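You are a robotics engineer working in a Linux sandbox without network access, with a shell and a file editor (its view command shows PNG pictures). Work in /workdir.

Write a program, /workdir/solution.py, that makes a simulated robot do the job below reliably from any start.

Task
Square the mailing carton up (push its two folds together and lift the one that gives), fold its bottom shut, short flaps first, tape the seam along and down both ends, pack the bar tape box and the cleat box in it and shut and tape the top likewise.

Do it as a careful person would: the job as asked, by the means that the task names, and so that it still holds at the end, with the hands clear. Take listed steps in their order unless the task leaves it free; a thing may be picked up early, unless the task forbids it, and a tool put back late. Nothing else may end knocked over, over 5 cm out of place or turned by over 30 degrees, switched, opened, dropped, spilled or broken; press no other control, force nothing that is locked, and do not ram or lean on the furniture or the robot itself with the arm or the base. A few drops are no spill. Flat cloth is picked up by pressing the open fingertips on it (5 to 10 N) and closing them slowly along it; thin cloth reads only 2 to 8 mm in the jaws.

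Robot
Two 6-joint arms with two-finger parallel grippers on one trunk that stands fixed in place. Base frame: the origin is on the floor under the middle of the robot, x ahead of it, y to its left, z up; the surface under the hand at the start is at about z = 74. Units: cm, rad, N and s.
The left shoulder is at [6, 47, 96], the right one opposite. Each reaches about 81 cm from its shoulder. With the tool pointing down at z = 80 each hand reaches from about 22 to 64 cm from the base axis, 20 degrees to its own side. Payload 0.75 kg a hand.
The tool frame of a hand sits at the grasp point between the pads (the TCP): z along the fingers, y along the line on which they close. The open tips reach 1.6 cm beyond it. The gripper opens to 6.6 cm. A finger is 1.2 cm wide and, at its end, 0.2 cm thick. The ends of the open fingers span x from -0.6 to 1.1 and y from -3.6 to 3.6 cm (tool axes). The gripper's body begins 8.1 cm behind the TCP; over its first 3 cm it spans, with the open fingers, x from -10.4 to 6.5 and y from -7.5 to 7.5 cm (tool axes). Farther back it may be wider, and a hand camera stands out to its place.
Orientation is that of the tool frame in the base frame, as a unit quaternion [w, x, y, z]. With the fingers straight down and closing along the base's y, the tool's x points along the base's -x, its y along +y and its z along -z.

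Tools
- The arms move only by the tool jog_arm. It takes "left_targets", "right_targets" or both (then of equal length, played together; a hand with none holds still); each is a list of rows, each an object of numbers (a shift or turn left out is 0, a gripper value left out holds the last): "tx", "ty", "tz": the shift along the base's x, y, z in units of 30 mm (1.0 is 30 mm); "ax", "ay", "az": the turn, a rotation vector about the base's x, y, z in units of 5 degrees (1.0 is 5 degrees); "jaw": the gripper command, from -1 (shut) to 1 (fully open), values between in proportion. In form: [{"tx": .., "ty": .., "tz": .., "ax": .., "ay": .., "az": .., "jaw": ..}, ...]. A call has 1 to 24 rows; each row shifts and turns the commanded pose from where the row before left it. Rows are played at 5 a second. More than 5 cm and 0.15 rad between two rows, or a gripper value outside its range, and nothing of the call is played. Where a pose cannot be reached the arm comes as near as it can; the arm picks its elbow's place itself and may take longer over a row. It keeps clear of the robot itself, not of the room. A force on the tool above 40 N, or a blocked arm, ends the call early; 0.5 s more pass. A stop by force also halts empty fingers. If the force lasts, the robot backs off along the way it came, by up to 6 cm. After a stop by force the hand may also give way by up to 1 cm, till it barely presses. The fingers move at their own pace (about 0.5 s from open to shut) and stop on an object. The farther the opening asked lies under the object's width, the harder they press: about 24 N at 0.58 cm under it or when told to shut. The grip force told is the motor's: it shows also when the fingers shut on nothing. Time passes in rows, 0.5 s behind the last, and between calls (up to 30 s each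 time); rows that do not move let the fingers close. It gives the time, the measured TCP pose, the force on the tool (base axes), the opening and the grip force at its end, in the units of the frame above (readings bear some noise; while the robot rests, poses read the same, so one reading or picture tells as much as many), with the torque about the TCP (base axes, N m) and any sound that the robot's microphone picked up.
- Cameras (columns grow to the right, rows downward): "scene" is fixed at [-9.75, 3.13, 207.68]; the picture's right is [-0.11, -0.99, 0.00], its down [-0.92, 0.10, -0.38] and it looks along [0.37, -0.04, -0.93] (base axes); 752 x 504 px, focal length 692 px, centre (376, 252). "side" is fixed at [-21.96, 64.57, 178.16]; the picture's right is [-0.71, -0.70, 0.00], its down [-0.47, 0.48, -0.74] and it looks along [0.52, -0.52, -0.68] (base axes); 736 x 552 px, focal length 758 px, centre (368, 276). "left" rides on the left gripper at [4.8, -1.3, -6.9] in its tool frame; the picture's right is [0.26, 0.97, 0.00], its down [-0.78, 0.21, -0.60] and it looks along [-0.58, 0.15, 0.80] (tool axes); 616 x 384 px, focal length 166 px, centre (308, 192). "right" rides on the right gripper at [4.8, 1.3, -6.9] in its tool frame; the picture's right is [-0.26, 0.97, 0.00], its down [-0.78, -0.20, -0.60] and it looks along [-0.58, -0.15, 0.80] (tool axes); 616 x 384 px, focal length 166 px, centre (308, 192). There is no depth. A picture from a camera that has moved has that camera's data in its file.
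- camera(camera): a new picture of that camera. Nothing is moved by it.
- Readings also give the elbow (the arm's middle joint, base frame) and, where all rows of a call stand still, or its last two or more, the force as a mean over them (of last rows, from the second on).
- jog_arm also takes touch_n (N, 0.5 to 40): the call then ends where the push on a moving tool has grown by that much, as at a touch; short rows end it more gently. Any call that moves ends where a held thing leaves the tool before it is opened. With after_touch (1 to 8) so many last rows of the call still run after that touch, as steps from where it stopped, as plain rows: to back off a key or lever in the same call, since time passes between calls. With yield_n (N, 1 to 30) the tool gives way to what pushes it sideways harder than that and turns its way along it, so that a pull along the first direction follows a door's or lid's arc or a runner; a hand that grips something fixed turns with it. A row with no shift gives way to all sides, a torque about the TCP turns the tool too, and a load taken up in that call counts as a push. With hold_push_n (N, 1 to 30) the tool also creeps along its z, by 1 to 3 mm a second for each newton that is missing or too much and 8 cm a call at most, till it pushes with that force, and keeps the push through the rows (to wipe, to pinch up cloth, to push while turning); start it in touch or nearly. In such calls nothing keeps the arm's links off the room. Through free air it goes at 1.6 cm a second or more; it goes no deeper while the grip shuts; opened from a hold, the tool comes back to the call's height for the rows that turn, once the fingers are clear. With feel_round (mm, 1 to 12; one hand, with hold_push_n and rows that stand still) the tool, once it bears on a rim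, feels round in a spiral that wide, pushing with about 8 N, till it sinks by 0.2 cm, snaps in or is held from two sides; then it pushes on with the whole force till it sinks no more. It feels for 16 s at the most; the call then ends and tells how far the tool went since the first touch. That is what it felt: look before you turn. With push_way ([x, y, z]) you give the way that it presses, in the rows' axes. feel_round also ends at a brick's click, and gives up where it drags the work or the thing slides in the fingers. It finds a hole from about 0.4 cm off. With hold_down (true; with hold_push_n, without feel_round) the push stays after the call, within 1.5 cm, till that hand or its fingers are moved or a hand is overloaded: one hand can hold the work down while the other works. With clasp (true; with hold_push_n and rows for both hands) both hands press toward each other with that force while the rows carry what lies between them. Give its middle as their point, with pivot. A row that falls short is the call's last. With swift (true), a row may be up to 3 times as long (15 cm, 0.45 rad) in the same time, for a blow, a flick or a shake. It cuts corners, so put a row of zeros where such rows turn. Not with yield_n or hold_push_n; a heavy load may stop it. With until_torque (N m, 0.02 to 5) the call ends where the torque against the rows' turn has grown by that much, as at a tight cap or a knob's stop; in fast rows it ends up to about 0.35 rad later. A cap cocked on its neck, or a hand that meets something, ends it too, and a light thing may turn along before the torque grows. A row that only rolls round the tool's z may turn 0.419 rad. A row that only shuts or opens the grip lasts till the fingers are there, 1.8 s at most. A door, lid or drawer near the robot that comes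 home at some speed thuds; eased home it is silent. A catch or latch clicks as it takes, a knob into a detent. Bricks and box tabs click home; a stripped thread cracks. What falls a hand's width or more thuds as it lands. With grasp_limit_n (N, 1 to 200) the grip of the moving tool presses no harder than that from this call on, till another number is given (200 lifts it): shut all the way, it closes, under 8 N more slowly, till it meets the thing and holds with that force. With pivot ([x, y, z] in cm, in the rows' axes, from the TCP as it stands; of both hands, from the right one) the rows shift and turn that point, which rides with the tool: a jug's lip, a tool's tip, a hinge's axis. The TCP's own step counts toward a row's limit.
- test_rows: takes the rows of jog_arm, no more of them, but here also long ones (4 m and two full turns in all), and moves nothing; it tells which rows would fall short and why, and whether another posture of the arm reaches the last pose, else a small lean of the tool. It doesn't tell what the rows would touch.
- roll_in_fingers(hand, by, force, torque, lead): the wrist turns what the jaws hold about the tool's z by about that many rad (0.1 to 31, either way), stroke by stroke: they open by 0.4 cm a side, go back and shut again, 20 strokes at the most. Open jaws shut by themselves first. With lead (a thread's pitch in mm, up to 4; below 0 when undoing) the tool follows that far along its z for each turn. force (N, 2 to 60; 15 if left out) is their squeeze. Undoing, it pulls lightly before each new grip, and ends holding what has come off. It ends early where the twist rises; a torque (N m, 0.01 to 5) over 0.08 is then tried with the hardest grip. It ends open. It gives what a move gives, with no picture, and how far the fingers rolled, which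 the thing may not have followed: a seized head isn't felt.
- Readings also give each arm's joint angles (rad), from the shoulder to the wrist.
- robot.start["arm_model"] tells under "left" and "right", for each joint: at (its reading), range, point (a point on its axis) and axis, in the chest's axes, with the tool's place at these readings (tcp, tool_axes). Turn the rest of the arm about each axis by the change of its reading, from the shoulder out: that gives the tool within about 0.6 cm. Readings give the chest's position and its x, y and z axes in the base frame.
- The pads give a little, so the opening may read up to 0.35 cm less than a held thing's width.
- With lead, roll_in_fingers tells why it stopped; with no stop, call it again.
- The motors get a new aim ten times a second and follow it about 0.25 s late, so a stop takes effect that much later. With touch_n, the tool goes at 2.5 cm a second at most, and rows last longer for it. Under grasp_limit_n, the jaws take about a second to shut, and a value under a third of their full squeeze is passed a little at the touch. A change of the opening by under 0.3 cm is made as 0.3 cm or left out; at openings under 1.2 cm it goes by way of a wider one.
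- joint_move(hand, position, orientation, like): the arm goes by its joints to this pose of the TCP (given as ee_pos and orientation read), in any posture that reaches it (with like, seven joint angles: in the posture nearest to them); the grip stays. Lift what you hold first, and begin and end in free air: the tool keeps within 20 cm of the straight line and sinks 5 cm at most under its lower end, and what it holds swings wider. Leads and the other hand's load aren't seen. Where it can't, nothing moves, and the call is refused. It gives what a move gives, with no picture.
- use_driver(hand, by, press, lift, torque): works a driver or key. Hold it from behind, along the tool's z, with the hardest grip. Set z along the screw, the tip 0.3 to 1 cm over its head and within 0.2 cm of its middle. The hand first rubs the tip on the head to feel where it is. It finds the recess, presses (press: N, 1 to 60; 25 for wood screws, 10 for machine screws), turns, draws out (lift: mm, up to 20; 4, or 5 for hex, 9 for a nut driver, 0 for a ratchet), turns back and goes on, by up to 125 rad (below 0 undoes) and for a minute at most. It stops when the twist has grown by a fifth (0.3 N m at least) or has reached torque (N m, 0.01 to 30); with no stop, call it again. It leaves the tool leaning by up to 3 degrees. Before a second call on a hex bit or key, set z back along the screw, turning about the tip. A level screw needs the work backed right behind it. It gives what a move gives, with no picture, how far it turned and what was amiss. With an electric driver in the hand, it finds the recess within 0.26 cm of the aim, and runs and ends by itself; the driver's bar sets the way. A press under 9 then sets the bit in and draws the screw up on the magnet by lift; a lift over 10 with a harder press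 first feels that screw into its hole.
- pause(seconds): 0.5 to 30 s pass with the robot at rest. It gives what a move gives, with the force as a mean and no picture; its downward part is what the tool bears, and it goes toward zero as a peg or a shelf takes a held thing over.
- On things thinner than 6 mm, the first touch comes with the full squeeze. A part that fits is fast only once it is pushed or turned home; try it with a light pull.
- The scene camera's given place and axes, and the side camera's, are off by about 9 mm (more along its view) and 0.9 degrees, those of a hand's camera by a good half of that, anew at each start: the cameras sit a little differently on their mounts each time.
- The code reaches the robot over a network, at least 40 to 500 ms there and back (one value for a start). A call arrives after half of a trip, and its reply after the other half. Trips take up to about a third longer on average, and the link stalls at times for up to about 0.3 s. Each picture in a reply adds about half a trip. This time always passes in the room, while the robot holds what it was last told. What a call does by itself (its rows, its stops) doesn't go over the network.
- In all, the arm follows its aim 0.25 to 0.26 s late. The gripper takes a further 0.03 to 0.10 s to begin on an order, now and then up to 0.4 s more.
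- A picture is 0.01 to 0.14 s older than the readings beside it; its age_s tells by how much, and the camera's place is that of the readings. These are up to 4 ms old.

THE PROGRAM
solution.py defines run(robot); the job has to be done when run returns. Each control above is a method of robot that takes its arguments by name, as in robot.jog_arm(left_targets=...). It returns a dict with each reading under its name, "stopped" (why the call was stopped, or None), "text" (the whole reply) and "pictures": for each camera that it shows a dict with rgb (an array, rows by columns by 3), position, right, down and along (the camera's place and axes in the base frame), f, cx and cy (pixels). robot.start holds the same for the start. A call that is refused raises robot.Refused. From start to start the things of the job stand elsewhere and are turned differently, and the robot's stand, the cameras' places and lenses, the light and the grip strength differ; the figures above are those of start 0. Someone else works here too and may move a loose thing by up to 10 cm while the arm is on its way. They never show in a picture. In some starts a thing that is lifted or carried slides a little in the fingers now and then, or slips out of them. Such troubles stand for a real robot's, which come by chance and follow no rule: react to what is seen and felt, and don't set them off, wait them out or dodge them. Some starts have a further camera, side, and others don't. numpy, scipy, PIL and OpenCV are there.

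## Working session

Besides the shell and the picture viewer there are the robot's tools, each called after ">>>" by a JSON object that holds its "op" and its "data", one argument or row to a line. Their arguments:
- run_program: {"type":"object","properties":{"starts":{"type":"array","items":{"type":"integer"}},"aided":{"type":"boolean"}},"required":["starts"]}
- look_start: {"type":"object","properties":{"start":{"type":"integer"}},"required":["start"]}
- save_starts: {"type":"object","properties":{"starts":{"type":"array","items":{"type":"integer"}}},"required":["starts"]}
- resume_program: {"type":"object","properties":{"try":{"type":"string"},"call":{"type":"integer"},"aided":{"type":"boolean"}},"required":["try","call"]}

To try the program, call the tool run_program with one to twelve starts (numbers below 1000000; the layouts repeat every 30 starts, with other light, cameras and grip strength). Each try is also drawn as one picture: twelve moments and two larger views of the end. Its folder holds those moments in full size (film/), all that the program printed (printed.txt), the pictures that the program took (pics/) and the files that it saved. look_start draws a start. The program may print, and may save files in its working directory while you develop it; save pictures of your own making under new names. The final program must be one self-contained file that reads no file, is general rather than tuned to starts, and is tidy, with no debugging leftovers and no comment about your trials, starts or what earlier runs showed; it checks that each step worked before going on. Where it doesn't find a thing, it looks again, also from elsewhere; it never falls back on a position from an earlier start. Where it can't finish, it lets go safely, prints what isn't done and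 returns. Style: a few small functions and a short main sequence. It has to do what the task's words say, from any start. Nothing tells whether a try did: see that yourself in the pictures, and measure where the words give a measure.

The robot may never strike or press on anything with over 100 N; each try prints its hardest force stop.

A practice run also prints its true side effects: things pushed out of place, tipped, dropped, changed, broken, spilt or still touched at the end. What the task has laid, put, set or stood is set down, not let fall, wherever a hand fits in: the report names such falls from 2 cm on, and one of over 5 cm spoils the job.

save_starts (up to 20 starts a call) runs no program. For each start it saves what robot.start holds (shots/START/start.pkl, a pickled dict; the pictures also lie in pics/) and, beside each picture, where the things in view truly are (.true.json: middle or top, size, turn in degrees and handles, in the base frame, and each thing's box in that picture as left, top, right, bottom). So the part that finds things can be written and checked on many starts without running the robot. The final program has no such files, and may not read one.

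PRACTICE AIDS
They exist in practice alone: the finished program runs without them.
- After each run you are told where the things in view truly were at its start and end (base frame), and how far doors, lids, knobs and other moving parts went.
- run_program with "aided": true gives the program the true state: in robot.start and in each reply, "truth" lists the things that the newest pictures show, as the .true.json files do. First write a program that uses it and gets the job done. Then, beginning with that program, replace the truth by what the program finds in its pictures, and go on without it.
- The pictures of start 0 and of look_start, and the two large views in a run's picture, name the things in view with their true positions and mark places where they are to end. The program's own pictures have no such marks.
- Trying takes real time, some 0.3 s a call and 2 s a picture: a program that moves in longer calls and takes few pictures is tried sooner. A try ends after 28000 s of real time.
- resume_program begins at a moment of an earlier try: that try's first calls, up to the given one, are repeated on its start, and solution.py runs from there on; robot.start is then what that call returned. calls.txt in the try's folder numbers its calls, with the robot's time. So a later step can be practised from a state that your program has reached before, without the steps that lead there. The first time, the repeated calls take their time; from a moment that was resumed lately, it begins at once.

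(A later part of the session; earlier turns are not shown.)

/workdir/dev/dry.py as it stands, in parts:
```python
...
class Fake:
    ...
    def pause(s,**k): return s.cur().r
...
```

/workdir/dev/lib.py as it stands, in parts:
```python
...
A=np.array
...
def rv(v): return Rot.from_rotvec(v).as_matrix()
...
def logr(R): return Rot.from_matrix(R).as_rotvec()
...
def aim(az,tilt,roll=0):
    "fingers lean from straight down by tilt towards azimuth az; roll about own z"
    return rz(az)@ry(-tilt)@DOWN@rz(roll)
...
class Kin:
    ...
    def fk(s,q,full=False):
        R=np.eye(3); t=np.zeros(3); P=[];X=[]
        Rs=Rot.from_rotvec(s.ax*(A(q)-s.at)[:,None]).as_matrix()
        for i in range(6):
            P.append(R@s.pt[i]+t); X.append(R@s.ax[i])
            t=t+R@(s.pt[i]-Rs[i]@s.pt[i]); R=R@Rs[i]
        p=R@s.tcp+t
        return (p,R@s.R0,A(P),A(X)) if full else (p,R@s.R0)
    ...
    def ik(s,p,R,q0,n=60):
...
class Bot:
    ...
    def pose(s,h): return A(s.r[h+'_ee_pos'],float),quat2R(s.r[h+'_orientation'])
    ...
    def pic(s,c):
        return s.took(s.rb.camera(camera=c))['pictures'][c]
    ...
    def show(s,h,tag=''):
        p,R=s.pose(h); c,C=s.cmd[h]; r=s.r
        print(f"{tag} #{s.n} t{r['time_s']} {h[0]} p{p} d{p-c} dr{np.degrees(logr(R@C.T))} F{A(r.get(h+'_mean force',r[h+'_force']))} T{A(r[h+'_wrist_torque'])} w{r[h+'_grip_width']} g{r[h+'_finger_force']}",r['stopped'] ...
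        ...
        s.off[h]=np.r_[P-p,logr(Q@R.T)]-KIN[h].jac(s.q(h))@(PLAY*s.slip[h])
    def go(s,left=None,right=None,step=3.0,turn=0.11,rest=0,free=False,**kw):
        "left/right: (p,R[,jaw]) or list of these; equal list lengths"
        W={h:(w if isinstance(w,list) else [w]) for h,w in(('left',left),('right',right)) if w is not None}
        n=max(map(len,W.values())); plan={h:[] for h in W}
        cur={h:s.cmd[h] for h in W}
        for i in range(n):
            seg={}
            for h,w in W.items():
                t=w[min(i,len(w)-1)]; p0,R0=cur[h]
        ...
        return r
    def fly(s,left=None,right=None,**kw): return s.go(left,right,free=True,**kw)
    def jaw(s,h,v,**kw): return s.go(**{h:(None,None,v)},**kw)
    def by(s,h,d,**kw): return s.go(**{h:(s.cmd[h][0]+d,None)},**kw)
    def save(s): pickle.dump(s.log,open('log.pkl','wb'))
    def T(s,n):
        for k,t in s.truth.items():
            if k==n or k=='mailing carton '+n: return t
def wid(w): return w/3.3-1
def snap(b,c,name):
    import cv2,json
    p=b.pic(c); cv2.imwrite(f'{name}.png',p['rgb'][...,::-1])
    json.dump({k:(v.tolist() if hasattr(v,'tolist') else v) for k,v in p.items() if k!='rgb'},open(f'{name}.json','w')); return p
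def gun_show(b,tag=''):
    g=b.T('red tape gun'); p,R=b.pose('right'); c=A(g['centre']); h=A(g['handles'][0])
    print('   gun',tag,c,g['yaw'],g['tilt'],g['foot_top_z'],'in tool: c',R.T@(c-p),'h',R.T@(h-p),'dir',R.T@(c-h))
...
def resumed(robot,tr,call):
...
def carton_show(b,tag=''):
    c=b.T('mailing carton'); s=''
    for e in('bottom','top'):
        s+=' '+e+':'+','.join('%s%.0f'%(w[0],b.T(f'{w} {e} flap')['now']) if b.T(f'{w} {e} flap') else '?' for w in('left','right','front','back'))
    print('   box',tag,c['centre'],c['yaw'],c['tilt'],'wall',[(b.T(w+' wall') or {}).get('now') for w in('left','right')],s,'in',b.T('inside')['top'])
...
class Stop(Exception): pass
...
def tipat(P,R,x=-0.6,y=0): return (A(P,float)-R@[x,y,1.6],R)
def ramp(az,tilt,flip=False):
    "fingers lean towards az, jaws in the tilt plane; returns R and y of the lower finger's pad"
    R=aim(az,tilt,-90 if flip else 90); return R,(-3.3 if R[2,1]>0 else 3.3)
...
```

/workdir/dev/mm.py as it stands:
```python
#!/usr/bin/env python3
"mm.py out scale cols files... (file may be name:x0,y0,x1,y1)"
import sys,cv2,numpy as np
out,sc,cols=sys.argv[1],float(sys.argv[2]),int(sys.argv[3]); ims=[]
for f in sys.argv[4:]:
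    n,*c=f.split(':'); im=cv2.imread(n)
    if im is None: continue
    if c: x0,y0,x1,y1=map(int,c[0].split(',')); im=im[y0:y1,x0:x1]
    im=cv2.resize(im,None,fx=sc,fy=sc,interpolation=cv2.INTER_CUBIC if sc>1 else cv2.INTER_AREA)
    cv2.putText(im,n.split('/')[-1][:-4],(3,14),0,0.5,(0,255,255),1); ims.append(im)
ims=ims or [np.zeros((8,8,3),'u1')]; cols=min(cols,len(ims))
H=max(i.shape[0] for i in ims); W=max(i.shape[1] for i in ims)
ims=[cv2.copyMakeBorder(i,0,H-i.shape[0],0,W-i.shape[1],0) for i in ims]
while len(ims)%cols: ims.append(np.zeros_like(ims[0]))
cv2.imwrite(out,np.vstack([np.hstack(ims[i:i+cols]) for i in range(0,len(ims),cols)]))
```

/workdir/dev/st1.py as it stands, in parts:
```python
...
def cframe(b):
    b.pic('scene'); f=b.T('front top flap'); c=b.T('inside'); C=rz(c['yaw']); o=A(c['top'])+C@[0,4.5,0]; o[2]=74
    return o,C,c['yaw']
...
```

>>> {"op": "resume_program", "data": {
  "try": "024_start0",
  "call": 46,
  "aided": true
}}

```text
start 0: the program ran to its end; ended at 86 s after 4 calls; force stops 0; side effects: mail carton left bottom is still touched; mail carton right bottom is still touched; picture: runs/025_start0/film.png
truly, at the start (base frame, cm): mailing carton middle [41.3, -16.9, 74.2], turned -82.0 degrees; bar tape box middle [52.0, 17.0, 76.5], turned -90.0 degrees; mailing carton inside top [36.9, -17.6, 81.3], turned -82.0 degrees; cleat box middle [36.8, 11.1, 75.5], turned -38.0 degrees; mailing carton back wall middle [43.4, -30.7, 75.1], turned to 178.0 degrees (shut 90.0, open 0.0); mailing carton back top flap middle [52.0, -29.5, 75.1], turned to 0.0 degrees (shut 90.0, open 0.0); mailing carton back bottom flap middle [34.9, -32.0, 75.1], turned to 0.0 degrees (shut 90.0, open 0.0); red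 tape gun middle [47.2, -49.8, 76.9], turned 15.0 degrees; mailing carton front top flap middle [49.9, -15.6, 74.2], turned to 0.0 degrees (shut 90.0, open 0.0); mailing carton left wall middle [40.9, -13.9, 74.8], turned to 2.0 degrees (shut 90.0, open 0.0); mailing carton left top flap middle [49.1, -12.7, 74.8], turned to 0.0 degrees (shut 90.0, open 0.0); mailing carton front bottom flap middle [32.8, -18.2, 74.2], turned to 0.0 degrees (shut 90.0, open 0.0); mailing carton left bottom flap middle [32.8, -15.1, 74.8], turned to 0.0 degrees (shut 90.0, open 0.0); derailleur leaflet middle [78.9, -38.0, 87.3], turned -90.0 degrees
truly, at the end (base frame, cm): mailing carton middle [45.1, -6.3, 75.3], turned -87.0 degrees; bar tape box middle [47.1, 36.2, 76.5], turned 1.0 degrees; mailing carton inside top [40.8, -5.8, 82.6], turned -87.0 degrees; cleat box middle [33.3, 36.2, 75.5], turned -1.0 degrees; mailing carton front bottom flap middle [36.5, -6.7, 75.3], turned to -4.9 degrees (shut 90.0, open 0.0); mailing carton right bottom flap middle [37.7, -23.5, 78.0], turned to 7.6 degrees (shut 90.0, open 0.0); mailing carton left bottom flap middle [36.7, -3.7, 75.6], turned to 5.1 degrees (shut 90.0, open 0.0); mailing carton back bottom flap middle [37.2, -20.5, 78.3], turned to -7.6 degrees (shut 90.0, open 0.0); mailing carton left wall middle [45.0, -3.3, 75.7], turned to 2.0 degrees (shut 90.0, open 0.0); mailing carton back wall middle [45.8, -20.2, 77.6], turned to 178.0 degrees (shut 90.0, open 0.0); mailing carton front top flap middle [53.7, -5.9, 75.2], turned to 1.4 degrees (shut 90.0, open 0.0); mailing carton left top flap middle [53.2, -2.9, 75.5], turned to -0.9 degrees (shut 90.0, open 0.0); mailing carton back top flap middle [54.4, -19.8, 77.3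], turned to 0.0 degrees (shut 90.0, open 0.0); red tape gun middle [47.2, -49.8, 76.9], turned 15.0 degrees; carton leaflet middle [68.0, 18.4, 87.3], turned -89.0 degrees; derailleur leaflet middle [78.9, -38.0, 87.3], turned -90.0 degrees
truly, parts that move: mailing carton back wall turns from 90 (shut) to 0 (open) degrees: 178 at the start, 178 to 178 on the way, 178 at the end; mailing carton back top flap turns from 90 (shut) to 0 (open) degrees: 0 at the start, 0 to 0 on the way, 0 at the end; mailing carton back bottom flap turns from 90 (shut) to 0 (open) degrees: 0 at the start, -7.6 to 0 on the way, -7.6 at the end; mailing carton front top flap turns from 90 (shut) to 0 (open) degrees: 0 at the start, 0 to 1.4 on the way, 1.4 at the end; mailing carton left wall turns from 90 (shut) to 0 (open) degrees: 2 at the start, 2 to 2 on the way, 2 at the end; mailing carton left top flap turns from 90 (shut) to 0 (open) degrees: 0 at the start, -0.9 to 0 on the way, -0.9 at the end; mailing carton front bottom flap turns from 90 (shut) to 0 (open) degrees: 0 at the start, -4.9 to 0 on the way, -4.9 at the end; mailing carton left bottom flap turns from 90 (shut) to 0 (open) degrees: 0 at the start, 0 to 5.1 on the way, 5.1 at the end
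```

```bash
cd /workdir; d=$(dev/last); cut -c1-200 $d/log.txt; python dev/mm.py m.png 1 4 $d/s.png:300,180,600,440 $d/l0.png:170,60,470,320 $d/l2.png:170,60,470,320 $d/l3.png:170,60,470,320
```

```text
 #47 t82.8 l p[34.95 -7.25 79.53] d[0.91 0.13 2.53] dr[ 0.07 -2.01  0.32] F[-7.  21.5 19.6] T[ 0.39  0.21 -0.46] w6.38 g0.1  
   box  [44.6, -5.5, 75.3] -87.0 6 wall [2.0, None]  bottom:l4,r-0,f-4,b-7 top:l-0,?,f1,b0 in [40.3, -5.0, 82.6]
 #49 t85.0 l p[35.4  -8.19 79.52] d[1.31 0.69 2.62] dr[ 1.4  -2.2   0.91] F[-9.1 30.4 20.6] T[ 0.62  0.3  -0.74] w6.35 g0.0  
   box  [45.1, -6.3, 75.3] -87.0 6 wall [2.0, None]  bottom:l5,r-0,f-5,b-8 top:l-1,?,f1,b0 in [40.8, -5.8, 82.6]
UNREACH left [34.12 -9.63 76.85] [ 1.34  1.22  0.66 -0.89  1.21  0.13] 1.3742778319765634
STOPPED [ WARN:0@0.008] global loadsave.cpp:275 findDecoder imread_('/workdir/runs/025_start0/s.png'): can't open/read file: check file path/integrity
[ WARN:0@0.013] global loadsave.cpp:275 findDecoder imread_('/workdir/runs/025_start0/l2.png'): can't open/read file: check file path/integrity
[ WARN:0@0.013] global loadsave.cpp:275 findDecoder imread_('/workdir/runs/025_start0/l3.png'): can't open/read file: check file path/integrity
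```

View /workdir/m.png

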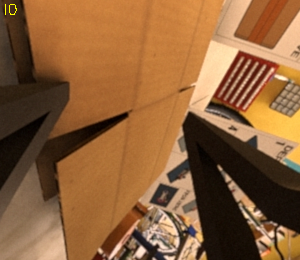

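```bash
cd /workdir; cat > solution.py <<'E'
import sys; sys.path.insert(0,'/workdir/dev')
from st1 import *
@main
def run(robot,B):
    b=resumed(robot,'024',25); B.append(b)
    o,C,yaw=cframe(b); W=lambda X,Y,z:o+C@[X,Y,z]
    RL,yl=ramp(yaw+90,48,False); L=lambda X,Y,z: tipat(W(X,Y,z),RL,0,yl*1.06)
    RR,yr=ramp(yaw+180,50,True); Rr=lambda X,Y,z: tipat(W(X,Y,z),RR,0,yr*1.06)
    b.go(left=L(0,-13.6,-1.3),right=Rr(26,-10.8,-0.3),step=0.5,rest=2); b.show('left'); z0=b.pose('left')[0][2]
    b.fly(left=L(0,-13.6,2),step=0.8); b.show('left')
    for Y in(-13.4,-13.2,-13,-12.7,-12.4,-12,-11.6,-11.2):
        p=L(0,Y,0)[0]; p[2]=b.cmd['left'][0][2]+0.7*(z0+0.65-b.pose('left')[0][2])
        b.go(left=(p,None),step=0.4); print(Y,b.pose('left')[0]-L(0,0,0)[0],b.pose('left')[0][2]-z0)
    snap(b,'left','l1'); carton_show(b)
    b.by('left',[0.3,0,-1.3],step=0.4); b.show('left','press'); snap(b,'left','l2'); carton_show(b); print('dz',b.pose('left')[0][2]-z0)
    o,C,yaw=cframe(b)
    b.go(right=Rr(22.6,-10.8,0),step=0.7); b.show('right'); b.pic('scene'); carton_show(b)
    for z in(1.2,2.5,4,5.5):
        b.go(right=Rr(22.4-z*0.25,-10.8,z),step=0.7); b.show('right'); b.pic('scene'); carton_show(b)
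    snap(b,'left',f'l3'); snap(b,'side','s'); print('call',b.n)
    b.go(right=Rr(27,-10.8,3)); b.pic('scene'); carton_show(b)
E
dev/dry.py | tail -2
```

```text
call 48
dry done
```

>>> {"op": "resume_program", "data": {
  "try": "024_start0",
  "call": 25,
  "aided": true
}}

```text
start 0: the program ran to its end; ended at 92 s after 29 calls; force stops 0; side effects: mail carton front bottom is still touched; picture: runs/026_start0/film.png
truly, at the start (base frame, cm): mailing carton middle [41.3, -16.9, 74.2], turned -82.0 degrees; bar tape box middle [52.0, 17.0, 76.5], turned -90.0 degrees; mailing carton inside top [36.9, -17.6, 81.3], turned -82.0 degrees; cleat box middle [36.8, 11.1, 75.5], turned -38.0 degrees; mailing carton back wall middle [43.4, -30.7, 75.1], turned to 178.0 degrees (shut 90.0, open 0.0); mailing carton back top flap middle [52.0, -29.5, 75.1], turned to 0.0 degrees (shut 90.0, open 0.0); mailing carton back bottom flap middle [34.9, -32.0, 75.1], turned to 0.0 degrees (shut 90.0, open 0.0); red tape gun middle [47.2, -49.8, 76.9], turned 15.0 degrees; mailing carton front top flap middle [49.9, -15.6, 74.2], turned to 0.0 degrees (shut 90.0, open 0.0); mailing carton left wall middle [40.9, -13.9, 74.8], turned to 2.0 degrees (shut 90.0, open 0.0); mailing carton left top flap middle [49.1, -12.7, 74.8], turned to 0.0 degrees (shut 90.0, open 0.0); mailing carton front bottom flap middle [32.8, -18.2, 74.2], turned to 0.0 degrees (shut 90.0, open 0.0); mailing carton left bottom flap middle [32.8, -15.1, 74.8], turned to 0.0 degrees (shut 90.0, open 0.0); derailleur leaflet middle [78.9, -38.0, 87.3], turned -90.0 degrees
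truly, at the end (base frame, cm): mailing carton middle [44.7, -4.9, 74.2], turned -91.0 degrees; bar tape box middle [47.1, 36.2, 76.5], turned 1.0 degrees; mailing carton inside top [40.3, -4.9, 81.4], turned -91.0 degrees; cleat box middle [33.3, 36.2, 75.5], turned -1.0 degrees; mailing carton front bottom flap middle [36.1, -4.8, 74.2], turned to -0.1 degrees (shut 90.0, open 0.0); mailing carton left bottom flap middle [36.6, -1.7, 75.2], turned to 0.7 degrees (shut 90.0, open 0.0); mailing carton right bottom flap middle [36.2, -21.8, 74.9], turned to 1.0 degrees (shut 90.0, open 0.0); mailing carton left wall middle [44.8, -1.9, 75.3], turned to 5.7 degrees (shut 90.0, open 0.0); mailing carton back bottom flap middle [35.8, -18.7, 76.0], turned to -1.2 degrees (shut 90.0, open 0.0); mailing carton right wall middle [44.4, -21.9, 74.9], turned to 5.7 degrees (shut 90.0, open 0.0); mailing carton back wall middle [44.5, -18.9, 76.0], turned to 174.3 degrees (shut 90.0, open 0.0); mailing carton left top flap middle [53.0, -2.1, 75.3], turned to 0.0 degrees (shut 90.0, open 0.0); mailing carton front top flap middle [53.4, -5.1, 74.2], turned to 0.2 degrees (shut 90.0, open 0.0); mailing carton right top flap middle [52.6, -22.1, 74.9], turned to -0.0 degrees (shut 90.0, open 0.0); mailing carton back top flap middle [53.1, -19.0, 76.0], turned to 0.0 degrees (shut 90.0, open 0.0); red tape gun middle [47.2, -49.8, 76.9], turned 15.0 degrees
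truly, parts that move: mailing carton back wall turns from 90 (shut) to 0 (open) degrees: 178 at the start, 156.4 to 178 on the way, 174.3 at the end; mailing carton back top flap turns from 90 (shut) to 0 (open) degrees: 0 at the start, 0 to 0 on the way, 0 at the end; mailing carton back bottom flap turns from 90 (shut) to 0 (open) degrees: 0 at the start, -3.1 to 0 on the way, -1.2 at the end; mailing carton front top flap turns from 90 (shut) to 0 (open) degrees: 0 at the start, 0 to 0.2 on the way, 0.2 at the end; mailing carton left wall turns from 90 (shut) to 0 (open) degrees: 2 at the start, 2 to 23.6 on the way, 5.7 at the end; mailing carton left top flap turns from 90 (shut) to 0 (open) degrees: 0 at the start, 0 to 0 on the way, 0 at the end; mailing carton front bottom flap turns from 90 (shut) to 0 (open) degrees: 0 at the start, -1.4 to 0 on the way, -0.1 at the end; mailing carton left bottom flap turns from 90 (shut) to 0 (open) degrees: 0 at the start, 0 to 2.8 on the way, 0.7 at the end
```

```bash
cd /workdir; d=$(dev/last); cut -c1-200 $d/log.txt; python dev/mm.py m.png 1 4 $d/s.png:300,180,600,440 $d/l1.png:170,60,470,320 $d/l2.png:170,60,470,320 $d/l3.png:170,60,470,320
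```

```text
 #27 t63.3 l p[31.24 -5.09 77.35] d[ 0.08 -0.11  0.98] dr[-0.02 -1.04 -0.51] F[ 0.76 -3.84  8.32] T[0.29 0.08 0.12] w6.47 g0.0  
 #28 t65.2 l p[31.03 -4.73 79.15] d[0. 0. 0.] dr[0. 0. 0.] F[  2.9 -10.7  -6.9] T[-0.12  0.01 -0.07] w6.61 g0.0  
-13.4 [-13.46  -0.65   1.26] 1.5800000000000125
-13.2 [-13.2   -0.56   0.57] 0.8900000000000006
-13 [-13.    -0.57   0.48] 0.8000000000000114
-12.7 [-12.72  -0.48   0.28] 0.6000000000000085
-12.4 [-12.33  -0.49   0.29] 0.6099999999999994
-12 [-12.09  -0.52   0.3 ] 0.6200000000000045
-11.6 [-11.66  -0.55   0.29] 0.6099999999999994
-11.2 [-11.28  -0.49   0.35] 0.6700000000000017
   box  [44.4, -4.6, 74.2] -91.0 0 wall [2.0, None]  bottom:l-0,r-0,f0,b0 top:l0,?,f0,b0 in [40.0, -4.5, 81.4]
press #38 t77.2 l p[33.77 -5.31 77.67] d[-0.08 -0.42  1.44] dr[-0.53 -0.73 -0.78] F[-3.8 10.9  9.4] T[0.23 0.14 0.07] w6.5 g0.0  
   box  [44.6, -4.8, 74.2] -91.0 0 wall [2.0, None]  bottom:l-0,r-0,f-0,b0 top:l0,?,f0,b0 in [40.1, -4.7, 81.3]
dz 0.3200000000000074
 #41 t80.3 r p[ 33.67 -26.72  77.4 ] d[ 0.3  -0.56 -0.31] dr[-0.71 -0.03 -0.87] F[-0.2 -4.6 -4.9] T[-0.12 -0.09  0.12] w6.61 g0.2  
   box  [44.6, -4.7, 74.2] -91.0 0 wall [3.5, None]  bottom:l-0,r-0,f-0,b0 top:l0,?,f0,b0 in [40.2, -4.7, 81.3]
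 #43 t82.1 r p[ 33.66 -26.04  78.64] d[ 0.28 -0.38 -0.27] dr[-0.81 -0.22 -0.2 ] F[ 5.  -1.8 -8.5] T[ 0.1  -0.04  0.01] w6.61 g0.0  
   box  [44.7, -4.7, 74.2] -91.0 0 wall [9.5, None]  bottom:l-0,r1,f-0,b0 top:l0,?,f0,b0 in [40.2, -4.7, 81.4]
 #45 t83.9 r p[ 33.62 -25.77  79.93] d[ 0.23 -0.43 -0.28] dr[-0.92 -0.33 -0.25] F[ 6.  -2.3 -8.1] T[ 0.05 -0.05 -0.03] w6.61 g0.1  
   box  [44.7, -4.7, 74.2] -91.0 0 wall [15.1, None]  bottom:l-0,r1,f-0,b-0 top:l0,?,f0,b0 in [40.2, -4.7, 81.4]
 #47 t85.9 r p[ 33.66 -25.34  81.37] d[ 0.27 -0.38 -0.34] dr[-1.07 -0.33 -0.25] F[ 5.8 -1.3 -8.6] T[-0.13 -0.15 -0.08] w6.61 g0.1  
   box  [44.7, -4.7, 74.2] -91.0 0 wall [21.3, None]  bottom:l-0,r1,f-0,b-0 top:l0,?,f0,b0 in [40.2, -4.7, 81.4]
 #49 t88.0 r p[ 33.62 -25.09  82.61] d[ 0.22 -0.5  -0.6 ] dr[-1.07 -0.08 -0.51] F[  4.9  -1.  -11.4] T[-0.09 -0.09 -0.16] w6.61 g0.0  
   box  [44.7, -4.9, 74.4] -91.0 1 wall [23.6, None]  bottom:l3,r5,f-1,b-3 top:l0,?,f0,b0 in [40.3, -4.7, 81.6]
call 52
   box  [44.7, -4.9, 74.2] -91.0 0 wall [5.7, 5.7]  bottom:l1,r1,f-0,b-1 top:l0,r-0,f0,b0 in [40.3, -4.9, 81.4]
```

View /workdir/m.png

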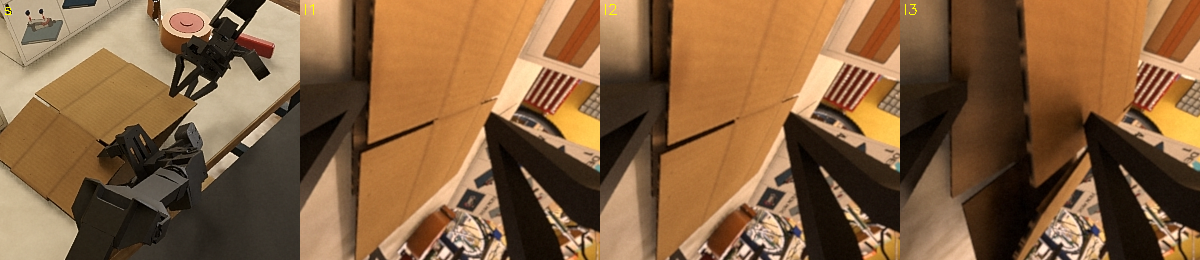

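```bash
cd /workdir
cat > solution.py <<'E'
import sys; sys.path.insert(0,'/workdir/dev')
from st1 import *
@main
def run(robot,B):
    b=resumed(robot,'026',54); B.append(b)
    o,C,yaw=cframe(b); W=lambda X,Y,z:o+C@[X,Y,z]
    b.fly(left=[(b.cmd['left'][0]+[-2,0,1],None),([31,3,88],None)],right=(b.cmd['right'][0]+[0,-2,8],None))
    RL=aim(yaw,42); L=lambda X,z: tipat(W(X,0,z),RL,0.6)
    Rr=lambda X,z,t: tipat(W(X,0,z),aim(yaw+180,t),-0.6)
    b.fly(left=L(-11.5,4),right=Rr(25.5,5,0)); b.go(left=L(-11.5,-0.5),right=Rr(25.5,0.6,0),step=1); b.show('left'); b.show('right')
    b.go(right=Rr(21.7,0.6,0),step=0.6); b.show('right'); b.pic('scene'); carton_show(b); print('call',b.n)
    for X,z,t in((21,2.5,0),(20,4.5,0),(18.5,6.5,5),(15,8,20),(11.5,9,35),(9.5,9.5,45)):
        b.go(right=Rr(X,z,t),step=0.8); b.show('right'); b.pic('scene'); carton_show(b)
    snap(b,'side','s0'); print('call',b.n)
    b.go(right=Rr(19,7,45),step=1.5); b.pause(2); snap(b,'side','s1'); carton_show(b,'rel')
    for X in(6,3):
        b.go(right=[Rr(15,8,45),Rr(X,9.5,45)],step=1); b.show('right'); snap(b,'side','s2'); carton_show(b); print('call',b.n)
        b.go(right=Rr(19,7,45),step=1.5); b.pause(2); snap(b,'side','s3'); carton_show(b,'rel')
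E
dev/dry.py | tail -2
```

```text
STOPPED 
dry done
```

>>> {"op": "resume_program", "data": {
  "try": "026_start0",
  "call": 54,
  "aided": true
}}

```text
start 0: the program ran to its end; ended at 95 s after 2 calls; force stops 0; side effects: none; picture: runs/027_start0/film.png
truly, at the start (base frame, cm): mailing carton middle [41.3, -16.9, 74.2], turned -82.0 degrees; bar tape box middle [52.0, 17.0, 76.5], turned -90.0 degrees; mailing carton inside top [36.9, -17.6, 81.3], turned -82.0 degrees; cleat box middle [36.8, 11.1, 75.5], turned -38.0 degrees; mailing carton back wall middle [43.4, -30.7, 75.1], turned to 178.0 degrees (shut 90.0, open 0.0); mailing carton back top flap middle [52.0, -29.5, 75.1], turned to 0.0 degrees (shut 90.0, open 0.0); mailing carton back bottom flap middle [34.9, -32.0, 75.1], turned to 0.0 degrees (shut 90.0, open 0.0); red tape gun middle [47.2, -49.8, 76.9], turned 15.0 degrees; mailing carton front top flap middle [49.9, -15.6, 74.2], turned to 0.0 degrees (shut 90.0, open 0.0); mailing carton left wall middle [40.9, -13.9, 74.8], turned to 2.0 degrees (shut 90.0, open 0.0); mailing carton left top flap middle [49.1, -12.7, 74.8], turned to 0.0 degrees (shut 90.0, open 0.0); mailing carton front bottom flap middle [32.8, -18.2, 74.2], turned to 0.0 degrees (shut 90.0, open 0.0); mailing carton left bottom flap middle [32.8, -15.1, 74.8], turned to 0.0 degrees (shut 90.0, open 0.0); derailleur leaflet middle [78.9, -38.0, 87.3], turned -90.0 degrees
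truly, at the end (base frame, cm): mailing carton middle [44.4, -4.7, 74.2], turned -91.0 degrees; bar tape box middle [47.1, 36.2, 76.5], turned 1.0 degrees; mailing carton inside top [40.0, -4.6, 81.4], turned -91.0 degrees; cleat box middle [33.3, 36.2, 75.5], turned -1.0 degrees; mailing carton left bottom flap middle [36.2, -1.5, 75.2], turned to 0.7 degrees (shut 90.0, open 0.0); mailing carton front bottom flap middle [35.8, -4.5, 74.2], turned to -0.1 degrees (shut 90.0, open 0.0); mailing carton right bottom flap middle [35.8, -21.5, 75.0], turned to 1.0 degrees (shut 90.0, open 0.0); mailing carton back bottom flap middle [35.5, -18.4, 76.1], turned to -1.2 degrees (shut 90.0, open 0.0); mailing carton left wall middle [44.5, -1.6, 75.3], turned to 5.8 degrees (shut 90.0, open 0.0); mailing carton right wall middle [44.1, -21.7, 74.9], turned to 5.8 degrees (shut 90.0, open 0.0); mailing carton back wall middle [44.1, -18.6, 76.0], turned to 174.2 degrees (shut 90.0, open 0.0); red tape gun middle [47.2, -49.8, 76.9], turned 15.0 degrees; mailing carton left top flap middle [52.7, -1.8, 75.3], turned to 0.0 degrees (shut 90.0, open 0.0); mailing carton back top flap middle [52.8, -18.8, 76.0], turned to 0.0 degrees (shut 90.0, open 0.0); mailing carton front top flap middle [53.1, -4.8, 74.2], turned to 0.2 degrees (shut 90.0, open 0.0); carton leaflet middle [68.0, 18.4, 87.3], turned -89.0 degrees
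truly, parts that move: mailing carton back wall turns from 90 (shut) to 0 (open) degrees: 178 at the start, 156.4 to 178 on the way, 174.2 at the end; mailing carton back top flap turns from 90 (shut) to 0 (open) degrees: 0 at the start, 0 to 0 on the way, 0 at the end; mailing carton back bottom flap turns from 90 (shut) to 0 (open) degrees: 0 at the start, -3.1 to 0 on the way, -1.2 at the end; mailing carton front top flap turns from 90 (shut) to 0 (open) degrees: 0 at the start, 0 to 0.2 on the way, 0.2 at the end; mailing carton left wall turns from 90 (shut) to 0 (open) degrees: 2 at the start, 2 to 23.6 on the way, 5.8 at the end; mailing carton left top flap turns from 90 (shut) to 0 (open) degrees: 0 at the start, 0 to 0 on the way, 0 at the end; mailing carton front bottom flap turns from 90 (shut) to 0 (open) degrees: 0 at the start, -1.4 to 0 on the way, -0.1 at the end; mailing carton left bottom flap turns from 90 (shut) to 0 (open) degrees: 0 at the start, 0 to 2.8 on the way, 0.7 at the end
```

```bash
cd /workdir; d=$(dev/last); cut -c1-200 $d/log.txt; python dev/mm.py m.png 1 4 $d/s0.png:280,130,600,440 $d/s1.png:280,130,600,440 $d/s2.png:280,130,600,440 $d/s3.png:280,130,600,440
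```

```text
UNREACH right [ 37.3  -31.9   85.74] [0.15 0.11 2.33 0.97 0.68 3.05] 0.6761101892770465
STOPPED [ WARN:0@0.009] global loadsave.cpp:275 findDecoder imread_('/workdir/runs/027_start0/s0.png'): can't open/read file: check file path/integrity
[ WARN:0@0.009] global loadsave.cpp:275 findDecoder imread_('/workdir/runs/027_start0/s1.png'): can't open/read file: check file path/integrity
[ WARN:0@0.009] global loadsave.cpp:275 findDecoder imread_('/workdir/runs/027_start0/s2.png'): can't open/read file: check file path/integrity
[ WARN:0@0.009] global loadsave.cpp:275 findDecoder imread_('/workdir/runs/027_start0/s3.png'): can't open/read file: check file path/integrity
```

View /workdir/m.png

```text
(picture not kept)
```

```bash
cd /workdir; python - <<'E'
s=open('dev/lib.py').read()
s=s.replace("    def fly(s,left=None,right=None,**kw): return s.go(left,right,free=True,**kw)\n",'''    def fly(s,left=None,right=None,**kw):
        "free move; the wrist takes the way round that its joints allow"
        W={}
        for h,w in(('left',left),('right',right)):
            if w is None: continue
            p0,R0=s.cmd[h]; q0=s.q(h); W[h]=[]
            for t in (w if isinstance(w,list) else [w]):
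                p=p0 if t[0] is None else A(t[0],float); R=R0 if t[1] is None else t[1]
                q=KIN[h].best(p,R,q0)
                if q is None: print('NO POSTURE',h,p); raise Stop()
                W[h]+=[(p0+(p-p0)*u,KIN[h].fk(q0+(q-q0)*u)[1] if np.abs(q-q0).max()>0.7 and u<1 else rv(logr(R@R0.T)*u)@R0,*t[2:]) for u in(.25,.5,.75,1)]
                p0,R0,q0=p,R,q
        return s.go(free=True,merge=True,**W,**kw)
''')
s=s.replace("PLAY=A(","""def _best(s,p,R,q0):
    sol=[]
    for w in [q0[3:]]+[(a,b,c) for a,b in((0,1.2),(0,-0.6)) for c in(-2,0,2)]:
        q,e=s.ik(p,R,np.r_[q0[:3],w])
        if e<0.1:
            sol.append((np.abs(q-q0)@[0,0,0,1.5,1,.5]+3*(q[4]*q0[4]<0)+abs(q[3]),tuple(q)))
            if np.abs(q-q0).max()<0.7: return q
    return A(min(sol)[1]) if sol else None
Kin.best=_best
PLAY=A(""")
s=s.replace("rest=0,free=False,","rest=0,free=False,merge=False,")
open('dev/lib.py','w').write(s)
E
dev/dry.py | tail -3
```

```text
call 76
call 79
dry done
```

>>> {"op": "resume_program", "data": {
  "try": "026_start0",
  "call": 54,
  "aided": true
}}

```text
start 0: the program ran to its end; ended at 153 s after 33 calls; force stops 0; side effects: mail carton left is still touched; mail carton right is still touched; mail carton right bottom is still touched; picture: runs/028_start0/film.png
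truly, at the start (base frame, cm): mailing carton middle [41.3, -16.9, 74.2], turned -82.0 degrees; bar tape box middle [52.0, 17.0, 76.5], turned -90.0 degrees; mailing carton inside top [36.9, -17.6, 81.3], turned -82.0 degrees; cleat box middle [36.8, 11.1, 75.5], turned -38.0 degrees; mailing carton back wall middle [43.4, -30.7, 75.1], turned to 178.0 degrees (shut 90.0, open 0.0); mailing carton back top flap middle [52.0, -29.5, 75.1], turned to 0.0 degrees (shut 90.0, open 0.0); mailing carton back bottom flap middle [34.9, -32.0, 75.1], turned to 0.0 degrees (shut 90.0, open 0.0); red tape gun middle [47.2, -49.8, 76.9], turned 15.0 degrees; mailing carton front top flap middle [49.9, -15.6, 74.2], turned to 0.0 degrees (shut 90.0, open 0.0); mailing carton left wall middle [40.9, -13.9, 74.8], turned to 2.0 degrees (shut 90.0, open 0.0); mailing carton left top flap middle [49.1, -12.7, 74.8], turned to 0.0 degrees (shut 90.0, open 0.0); mailing carton front bottom flap middle [32.8, -18.2, 74.2], turned to 0.0 degrees (shut 90.0, open 0.0); mailing carton left bottom flap middle [32.8, -15.1, 74.8], turned to 0.0 degrees (shut 90.0, open 0.0); derailleur leaflet middle [78.9, -38.0, 87.3], turned -90.0 degrees
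truly, at the end (base frame, cm): mailing carton middle [47.8, -2.9, 74.3], turned -89.0 degrees; bar tape box middle [47.1, 36.2, 76.5], turned 1.0 degrees; mailing carton inside top [43.3, -2.8, 81.4], turned -89.0 degrees; cleat box middle [33.3, 36.2, 75.5], turned -1.0 degrees; mailing carton left wall middle [47.7, 1.3, 78.3], turned to 31.8 degrees (shut 90.0, open 0.0); mailing carton right wall middle [47.9, -18.9, 78.1], turned to 31.8 degrees (shut 90.0, open 0.0); mailing carton right bottom flap middle [39.7, -18.9, 78.2], turned to 1.3 degrees (shut 90.0, open 0.0); mailing carton left bottom flap middle [39.5, 1.2, 78.2], turned to 0.6 degrees (shut 90.0, open 0.0); mailing carton back wall middle [47.9, -14.7, 82.1], turned to 148.2 degrees (shut 90.0, open 0.0); mailing carton left top flap middle [56.0, 1.4, 78.3], turned to 0.0 degrees (shut 90.0, open 0.0); mailing carton back bottom flap middle [39.2, -14.8, 82.2], turned to -1.2 degrees (shut 90.0, open 0.0); mailing carton right top flap middle [56.1, -18.8, 78.1], turned to -0.1 degrees (shut 90.0, open 0.0); mailing carton front bottom flap middle [39.1, -2.9, 74.3], turned to 0.0 degrees (shut 90.0, open 0.0); mailing carton front top flap middle [56.4, -2.8, 74.3], turned to -0.0 degrees (shut 90.0, open 0.0); mailing carton back top flap middle [56.5, -14.6, 82.1], turned to 0.1 degrees (shut 90.0, open 0.0); red tape gun middle [47.2, -49.8, 76.9], turned 15.0 degrees
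truly, parts that move: mailing carton back wall turns from 90 (shut) to 0 (open) degrees: 178 at the start, 122.7 to 178 on the way, 148.2 at the end; mailing carton back top flap turns from 90 (shut) to 0 (open) degrees: 0 at the start, 0 to 0.1 on the way, 0.1 at the end; mailing carton back bottom flap turns from 90 (shut) to 0 (open) degrees: 0 at the start, -1.6 to 0 on the way, -1.2 at the end; mailing carton front top flap turns from 90 (shut) to 0 (open) degrees: 0 at the start, -0.3 to 0.2 on the way, -0 at the end; mailing carton left wall turns from 90 (shut) to 0 (open) degrees: 2 at the start, 2 to 57.3 on the way, 31.8 at the end; mailing carton left top flap turns from 90 (shut) to 0 (open) degrees: 0 at the start, 0 to 0 on the way, 0 at the end; mailing carton front bottom flap turns from 90 (shut) to 0 (open) degrees: 0 at the start, -0.1 to 0 on the way, 0 at the end; mailing carton left bottom flap turns from 90 (shut) to 0 (open) degrees: 0 at the start, 0 to 0.7 on the way, 0.6 at the end
```

```bash
cd /workdir; d=$(dev/last); cut -c1-200 $d/log.txt; python dev/mm.py m.png 1 4 $d/s0.png:280,130,600,440 $d/s1.png:280,130,600,440 $d/s2.png:280,130,600,440 $d/s3.png:280,130,600,440 2>/dev/null
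```

```text
 #59 t108.0 l p[45.26  7.07 76.06] d[ 0.25 -0.07  0.97] dr[-0.97 -0.46 -0.21] F[-13.7  10.6  16.2] T[ 0.15 -0.42  0.35] w6.44 g0.0  
 #59 t108.0 r p[ 44.5  -31.08  76.34] d[ 0.16 -0.01  0.14] dr[ 0.24 -0.41  0.03] F[-6.4 -2.5  3. ] T[ 0.04  0.05 -0.01] w6.61 g0.1  
 #60 t110.3 r p[ 44.78 -28.84  76.07] d[ 0.37 -1.56 -0.13] dr[-0.97  0.33 -0.13] F[ -9.7 -11.5   3.2] T[ 0.13 -0.1   0.35] w6.61 g0.0  
   box  [44.5, -4.4, 74.2] -91.0 0 wall [4.6, 4.6]  bottom:l1,r1,f-0,b-1 top:l0,r-0,f0,b0 in [40.0, -4.3, 81.4]
call 61
 #62 t112.3 r p[ 44.81 -28.68  77.59] d[ 0.39 -2.1  -0.51] dr[-1.21  0.58 -0.46] F[-2.5 -9.3 -4.9] T[ 0.09 -0.11  0.37] w6.61 g0.0  
   box  [44.5, -4.4, 74.2] -91.0 0 wall [11.2, 11.2]  bottom:l1,r1,f-0,b-1 top:l0,r-0,f0,b0 in [40.1, -4.3, 81.4]
 #64 t114.4 r p[ 45.15 -27.82  79.63] d[ 0.71 -2.24 -0.47] dr[-1.38  0.26 -0.78] F[-0.7 -9.6 -4.5] T[ 0.05 -0.03  0.39] w6.61 g0.0  
   box  [45.0, -4.1, 74.2] -92.0 0 wall [19.7, 19.7]  bottom:l1,r1,f0,b-1 top:l0,r-0,f0,b0 in [40.5, -4.0, 81.3]
 #66 t116.5 r p[ 45.39 -26.79  81.63] d[ 0.93 -2.58 -0.41] dr[-2.16  0.16 -0.45] F[ -4.7 -12.1   1.5] T[-0.09 -0.1   0.54] w6.61 g0.0  
   box  [45.1, -4.0, 74.2] -92.0 0 wall [29.5, 29.5]  bottom:l1,r1,f0,b-1 top:l0,r-0,f0,b0 in [40.7, -3.9, 81.3]
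 #68 t118.9 r p[ 46.48 -24.67  83.87] d[ 1.96 -3.58  0.57] dr[-1.86 -1.48 -1.24] F[  2.2 -15.3  12.2] T[-0.25  0.47  0.82] w6.61 g0.1  
   box  [46.1, -3.2, 74.2] -91.0 0 wall [41.3, 41.3]  bottom:l1,r1,f0,b-1 top:l0,r-0,f0,b0 in [41.6, -3.1, 81.3]
 #70 t121.4 r p[ 45.22 -18.46  83.8 ] d[ 0.65 -0.57 -0.17] dr[-0.29 -0.84 -0.11] F[ 0.  -0.9  4.7] T[0.02 0.04 0.12] w6.61 g0.2  
   box  [46.5, -3.0, 75.4] -91.0 7 wall [57.3, 57.3]  bottom:l1,r1,f0,b-1 top:l0,r-0,f-0,b0 in [42.1, -2.0, 82.5]
 #72 t123.5 r p[ 44.92 -16.18  84.03] d[ 0.31 -0.15 -0.18] dr[-0.36 -0.55  0.42] F[1.1 0.7 2.8] T[-0.05 -0.04 -0.01] w6.61 g0.1  
   box  [46.6, -2.5, 77.5] -90.0 20 wall [37.3, 37.3]  bottom:l1,r1,f0,b-1 top:l0,r-0,f-0,b0 in [42.2, -0.1, 84.3]
call 74
   box rel [46.7, -3.0, 74.3] -90.0 1 wall [32.2, 32.2]  bottom:l1,r1,f0,b-1 top:l0,r-0,f-0,b0 in [42.2, -2.9, 81.5]
 #78 t134.2 r p[ 44.99 -12.87  83.96] d[ 0.32 -0.34 -0.25] dr[-0.36 -0.67  0.72] F[-7.9 -5.3  2.5] T[ 0.13 -0.03  0.09] w6.61 g0.0  
   box  [47.2, -1.9, 78.6] -90.0 26 wall [35.6, 35.6]  bottom:l1,r2,f0,b-1 top:l0,r-0,f-0,b0 in [42.7, 1.2, 85.0]
call 79
   box rel [47.1, -3.0, 74.3] -90.0 1 wall [31.8, 31.8]  bottom:l1,r1,f0,b-1 top:l0,r-0,f-0,b0 in [42.7, -2.9, 81.5]
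 #83 t145.4 r p[ 46.47 -11.89  84.13] d[ 1.75 -2.36 -0.08] dr[-0.88 -1.38 -0.1 ] F[-13.  -20.4  10.1] T[ 0.28 -0.09  0.63] w6.61 g0.1  
   box  [48.1, -1.5, 79.0] -88.0 29 wall [34.7, 34.7]  bottom:l1,r4,f0,b-2 top:l0,r-0,f-0,b0 in [43.5, 1.8, 85.3]
call 84
   box rel [47.8, -2.9, 74.3] -89.0 0 wall [31.8, 31.8]  bottom:l1,r1,f0,b-1 top:l0,r-0,f-0,b0 in [43.3, -2.8, 81.4]
```

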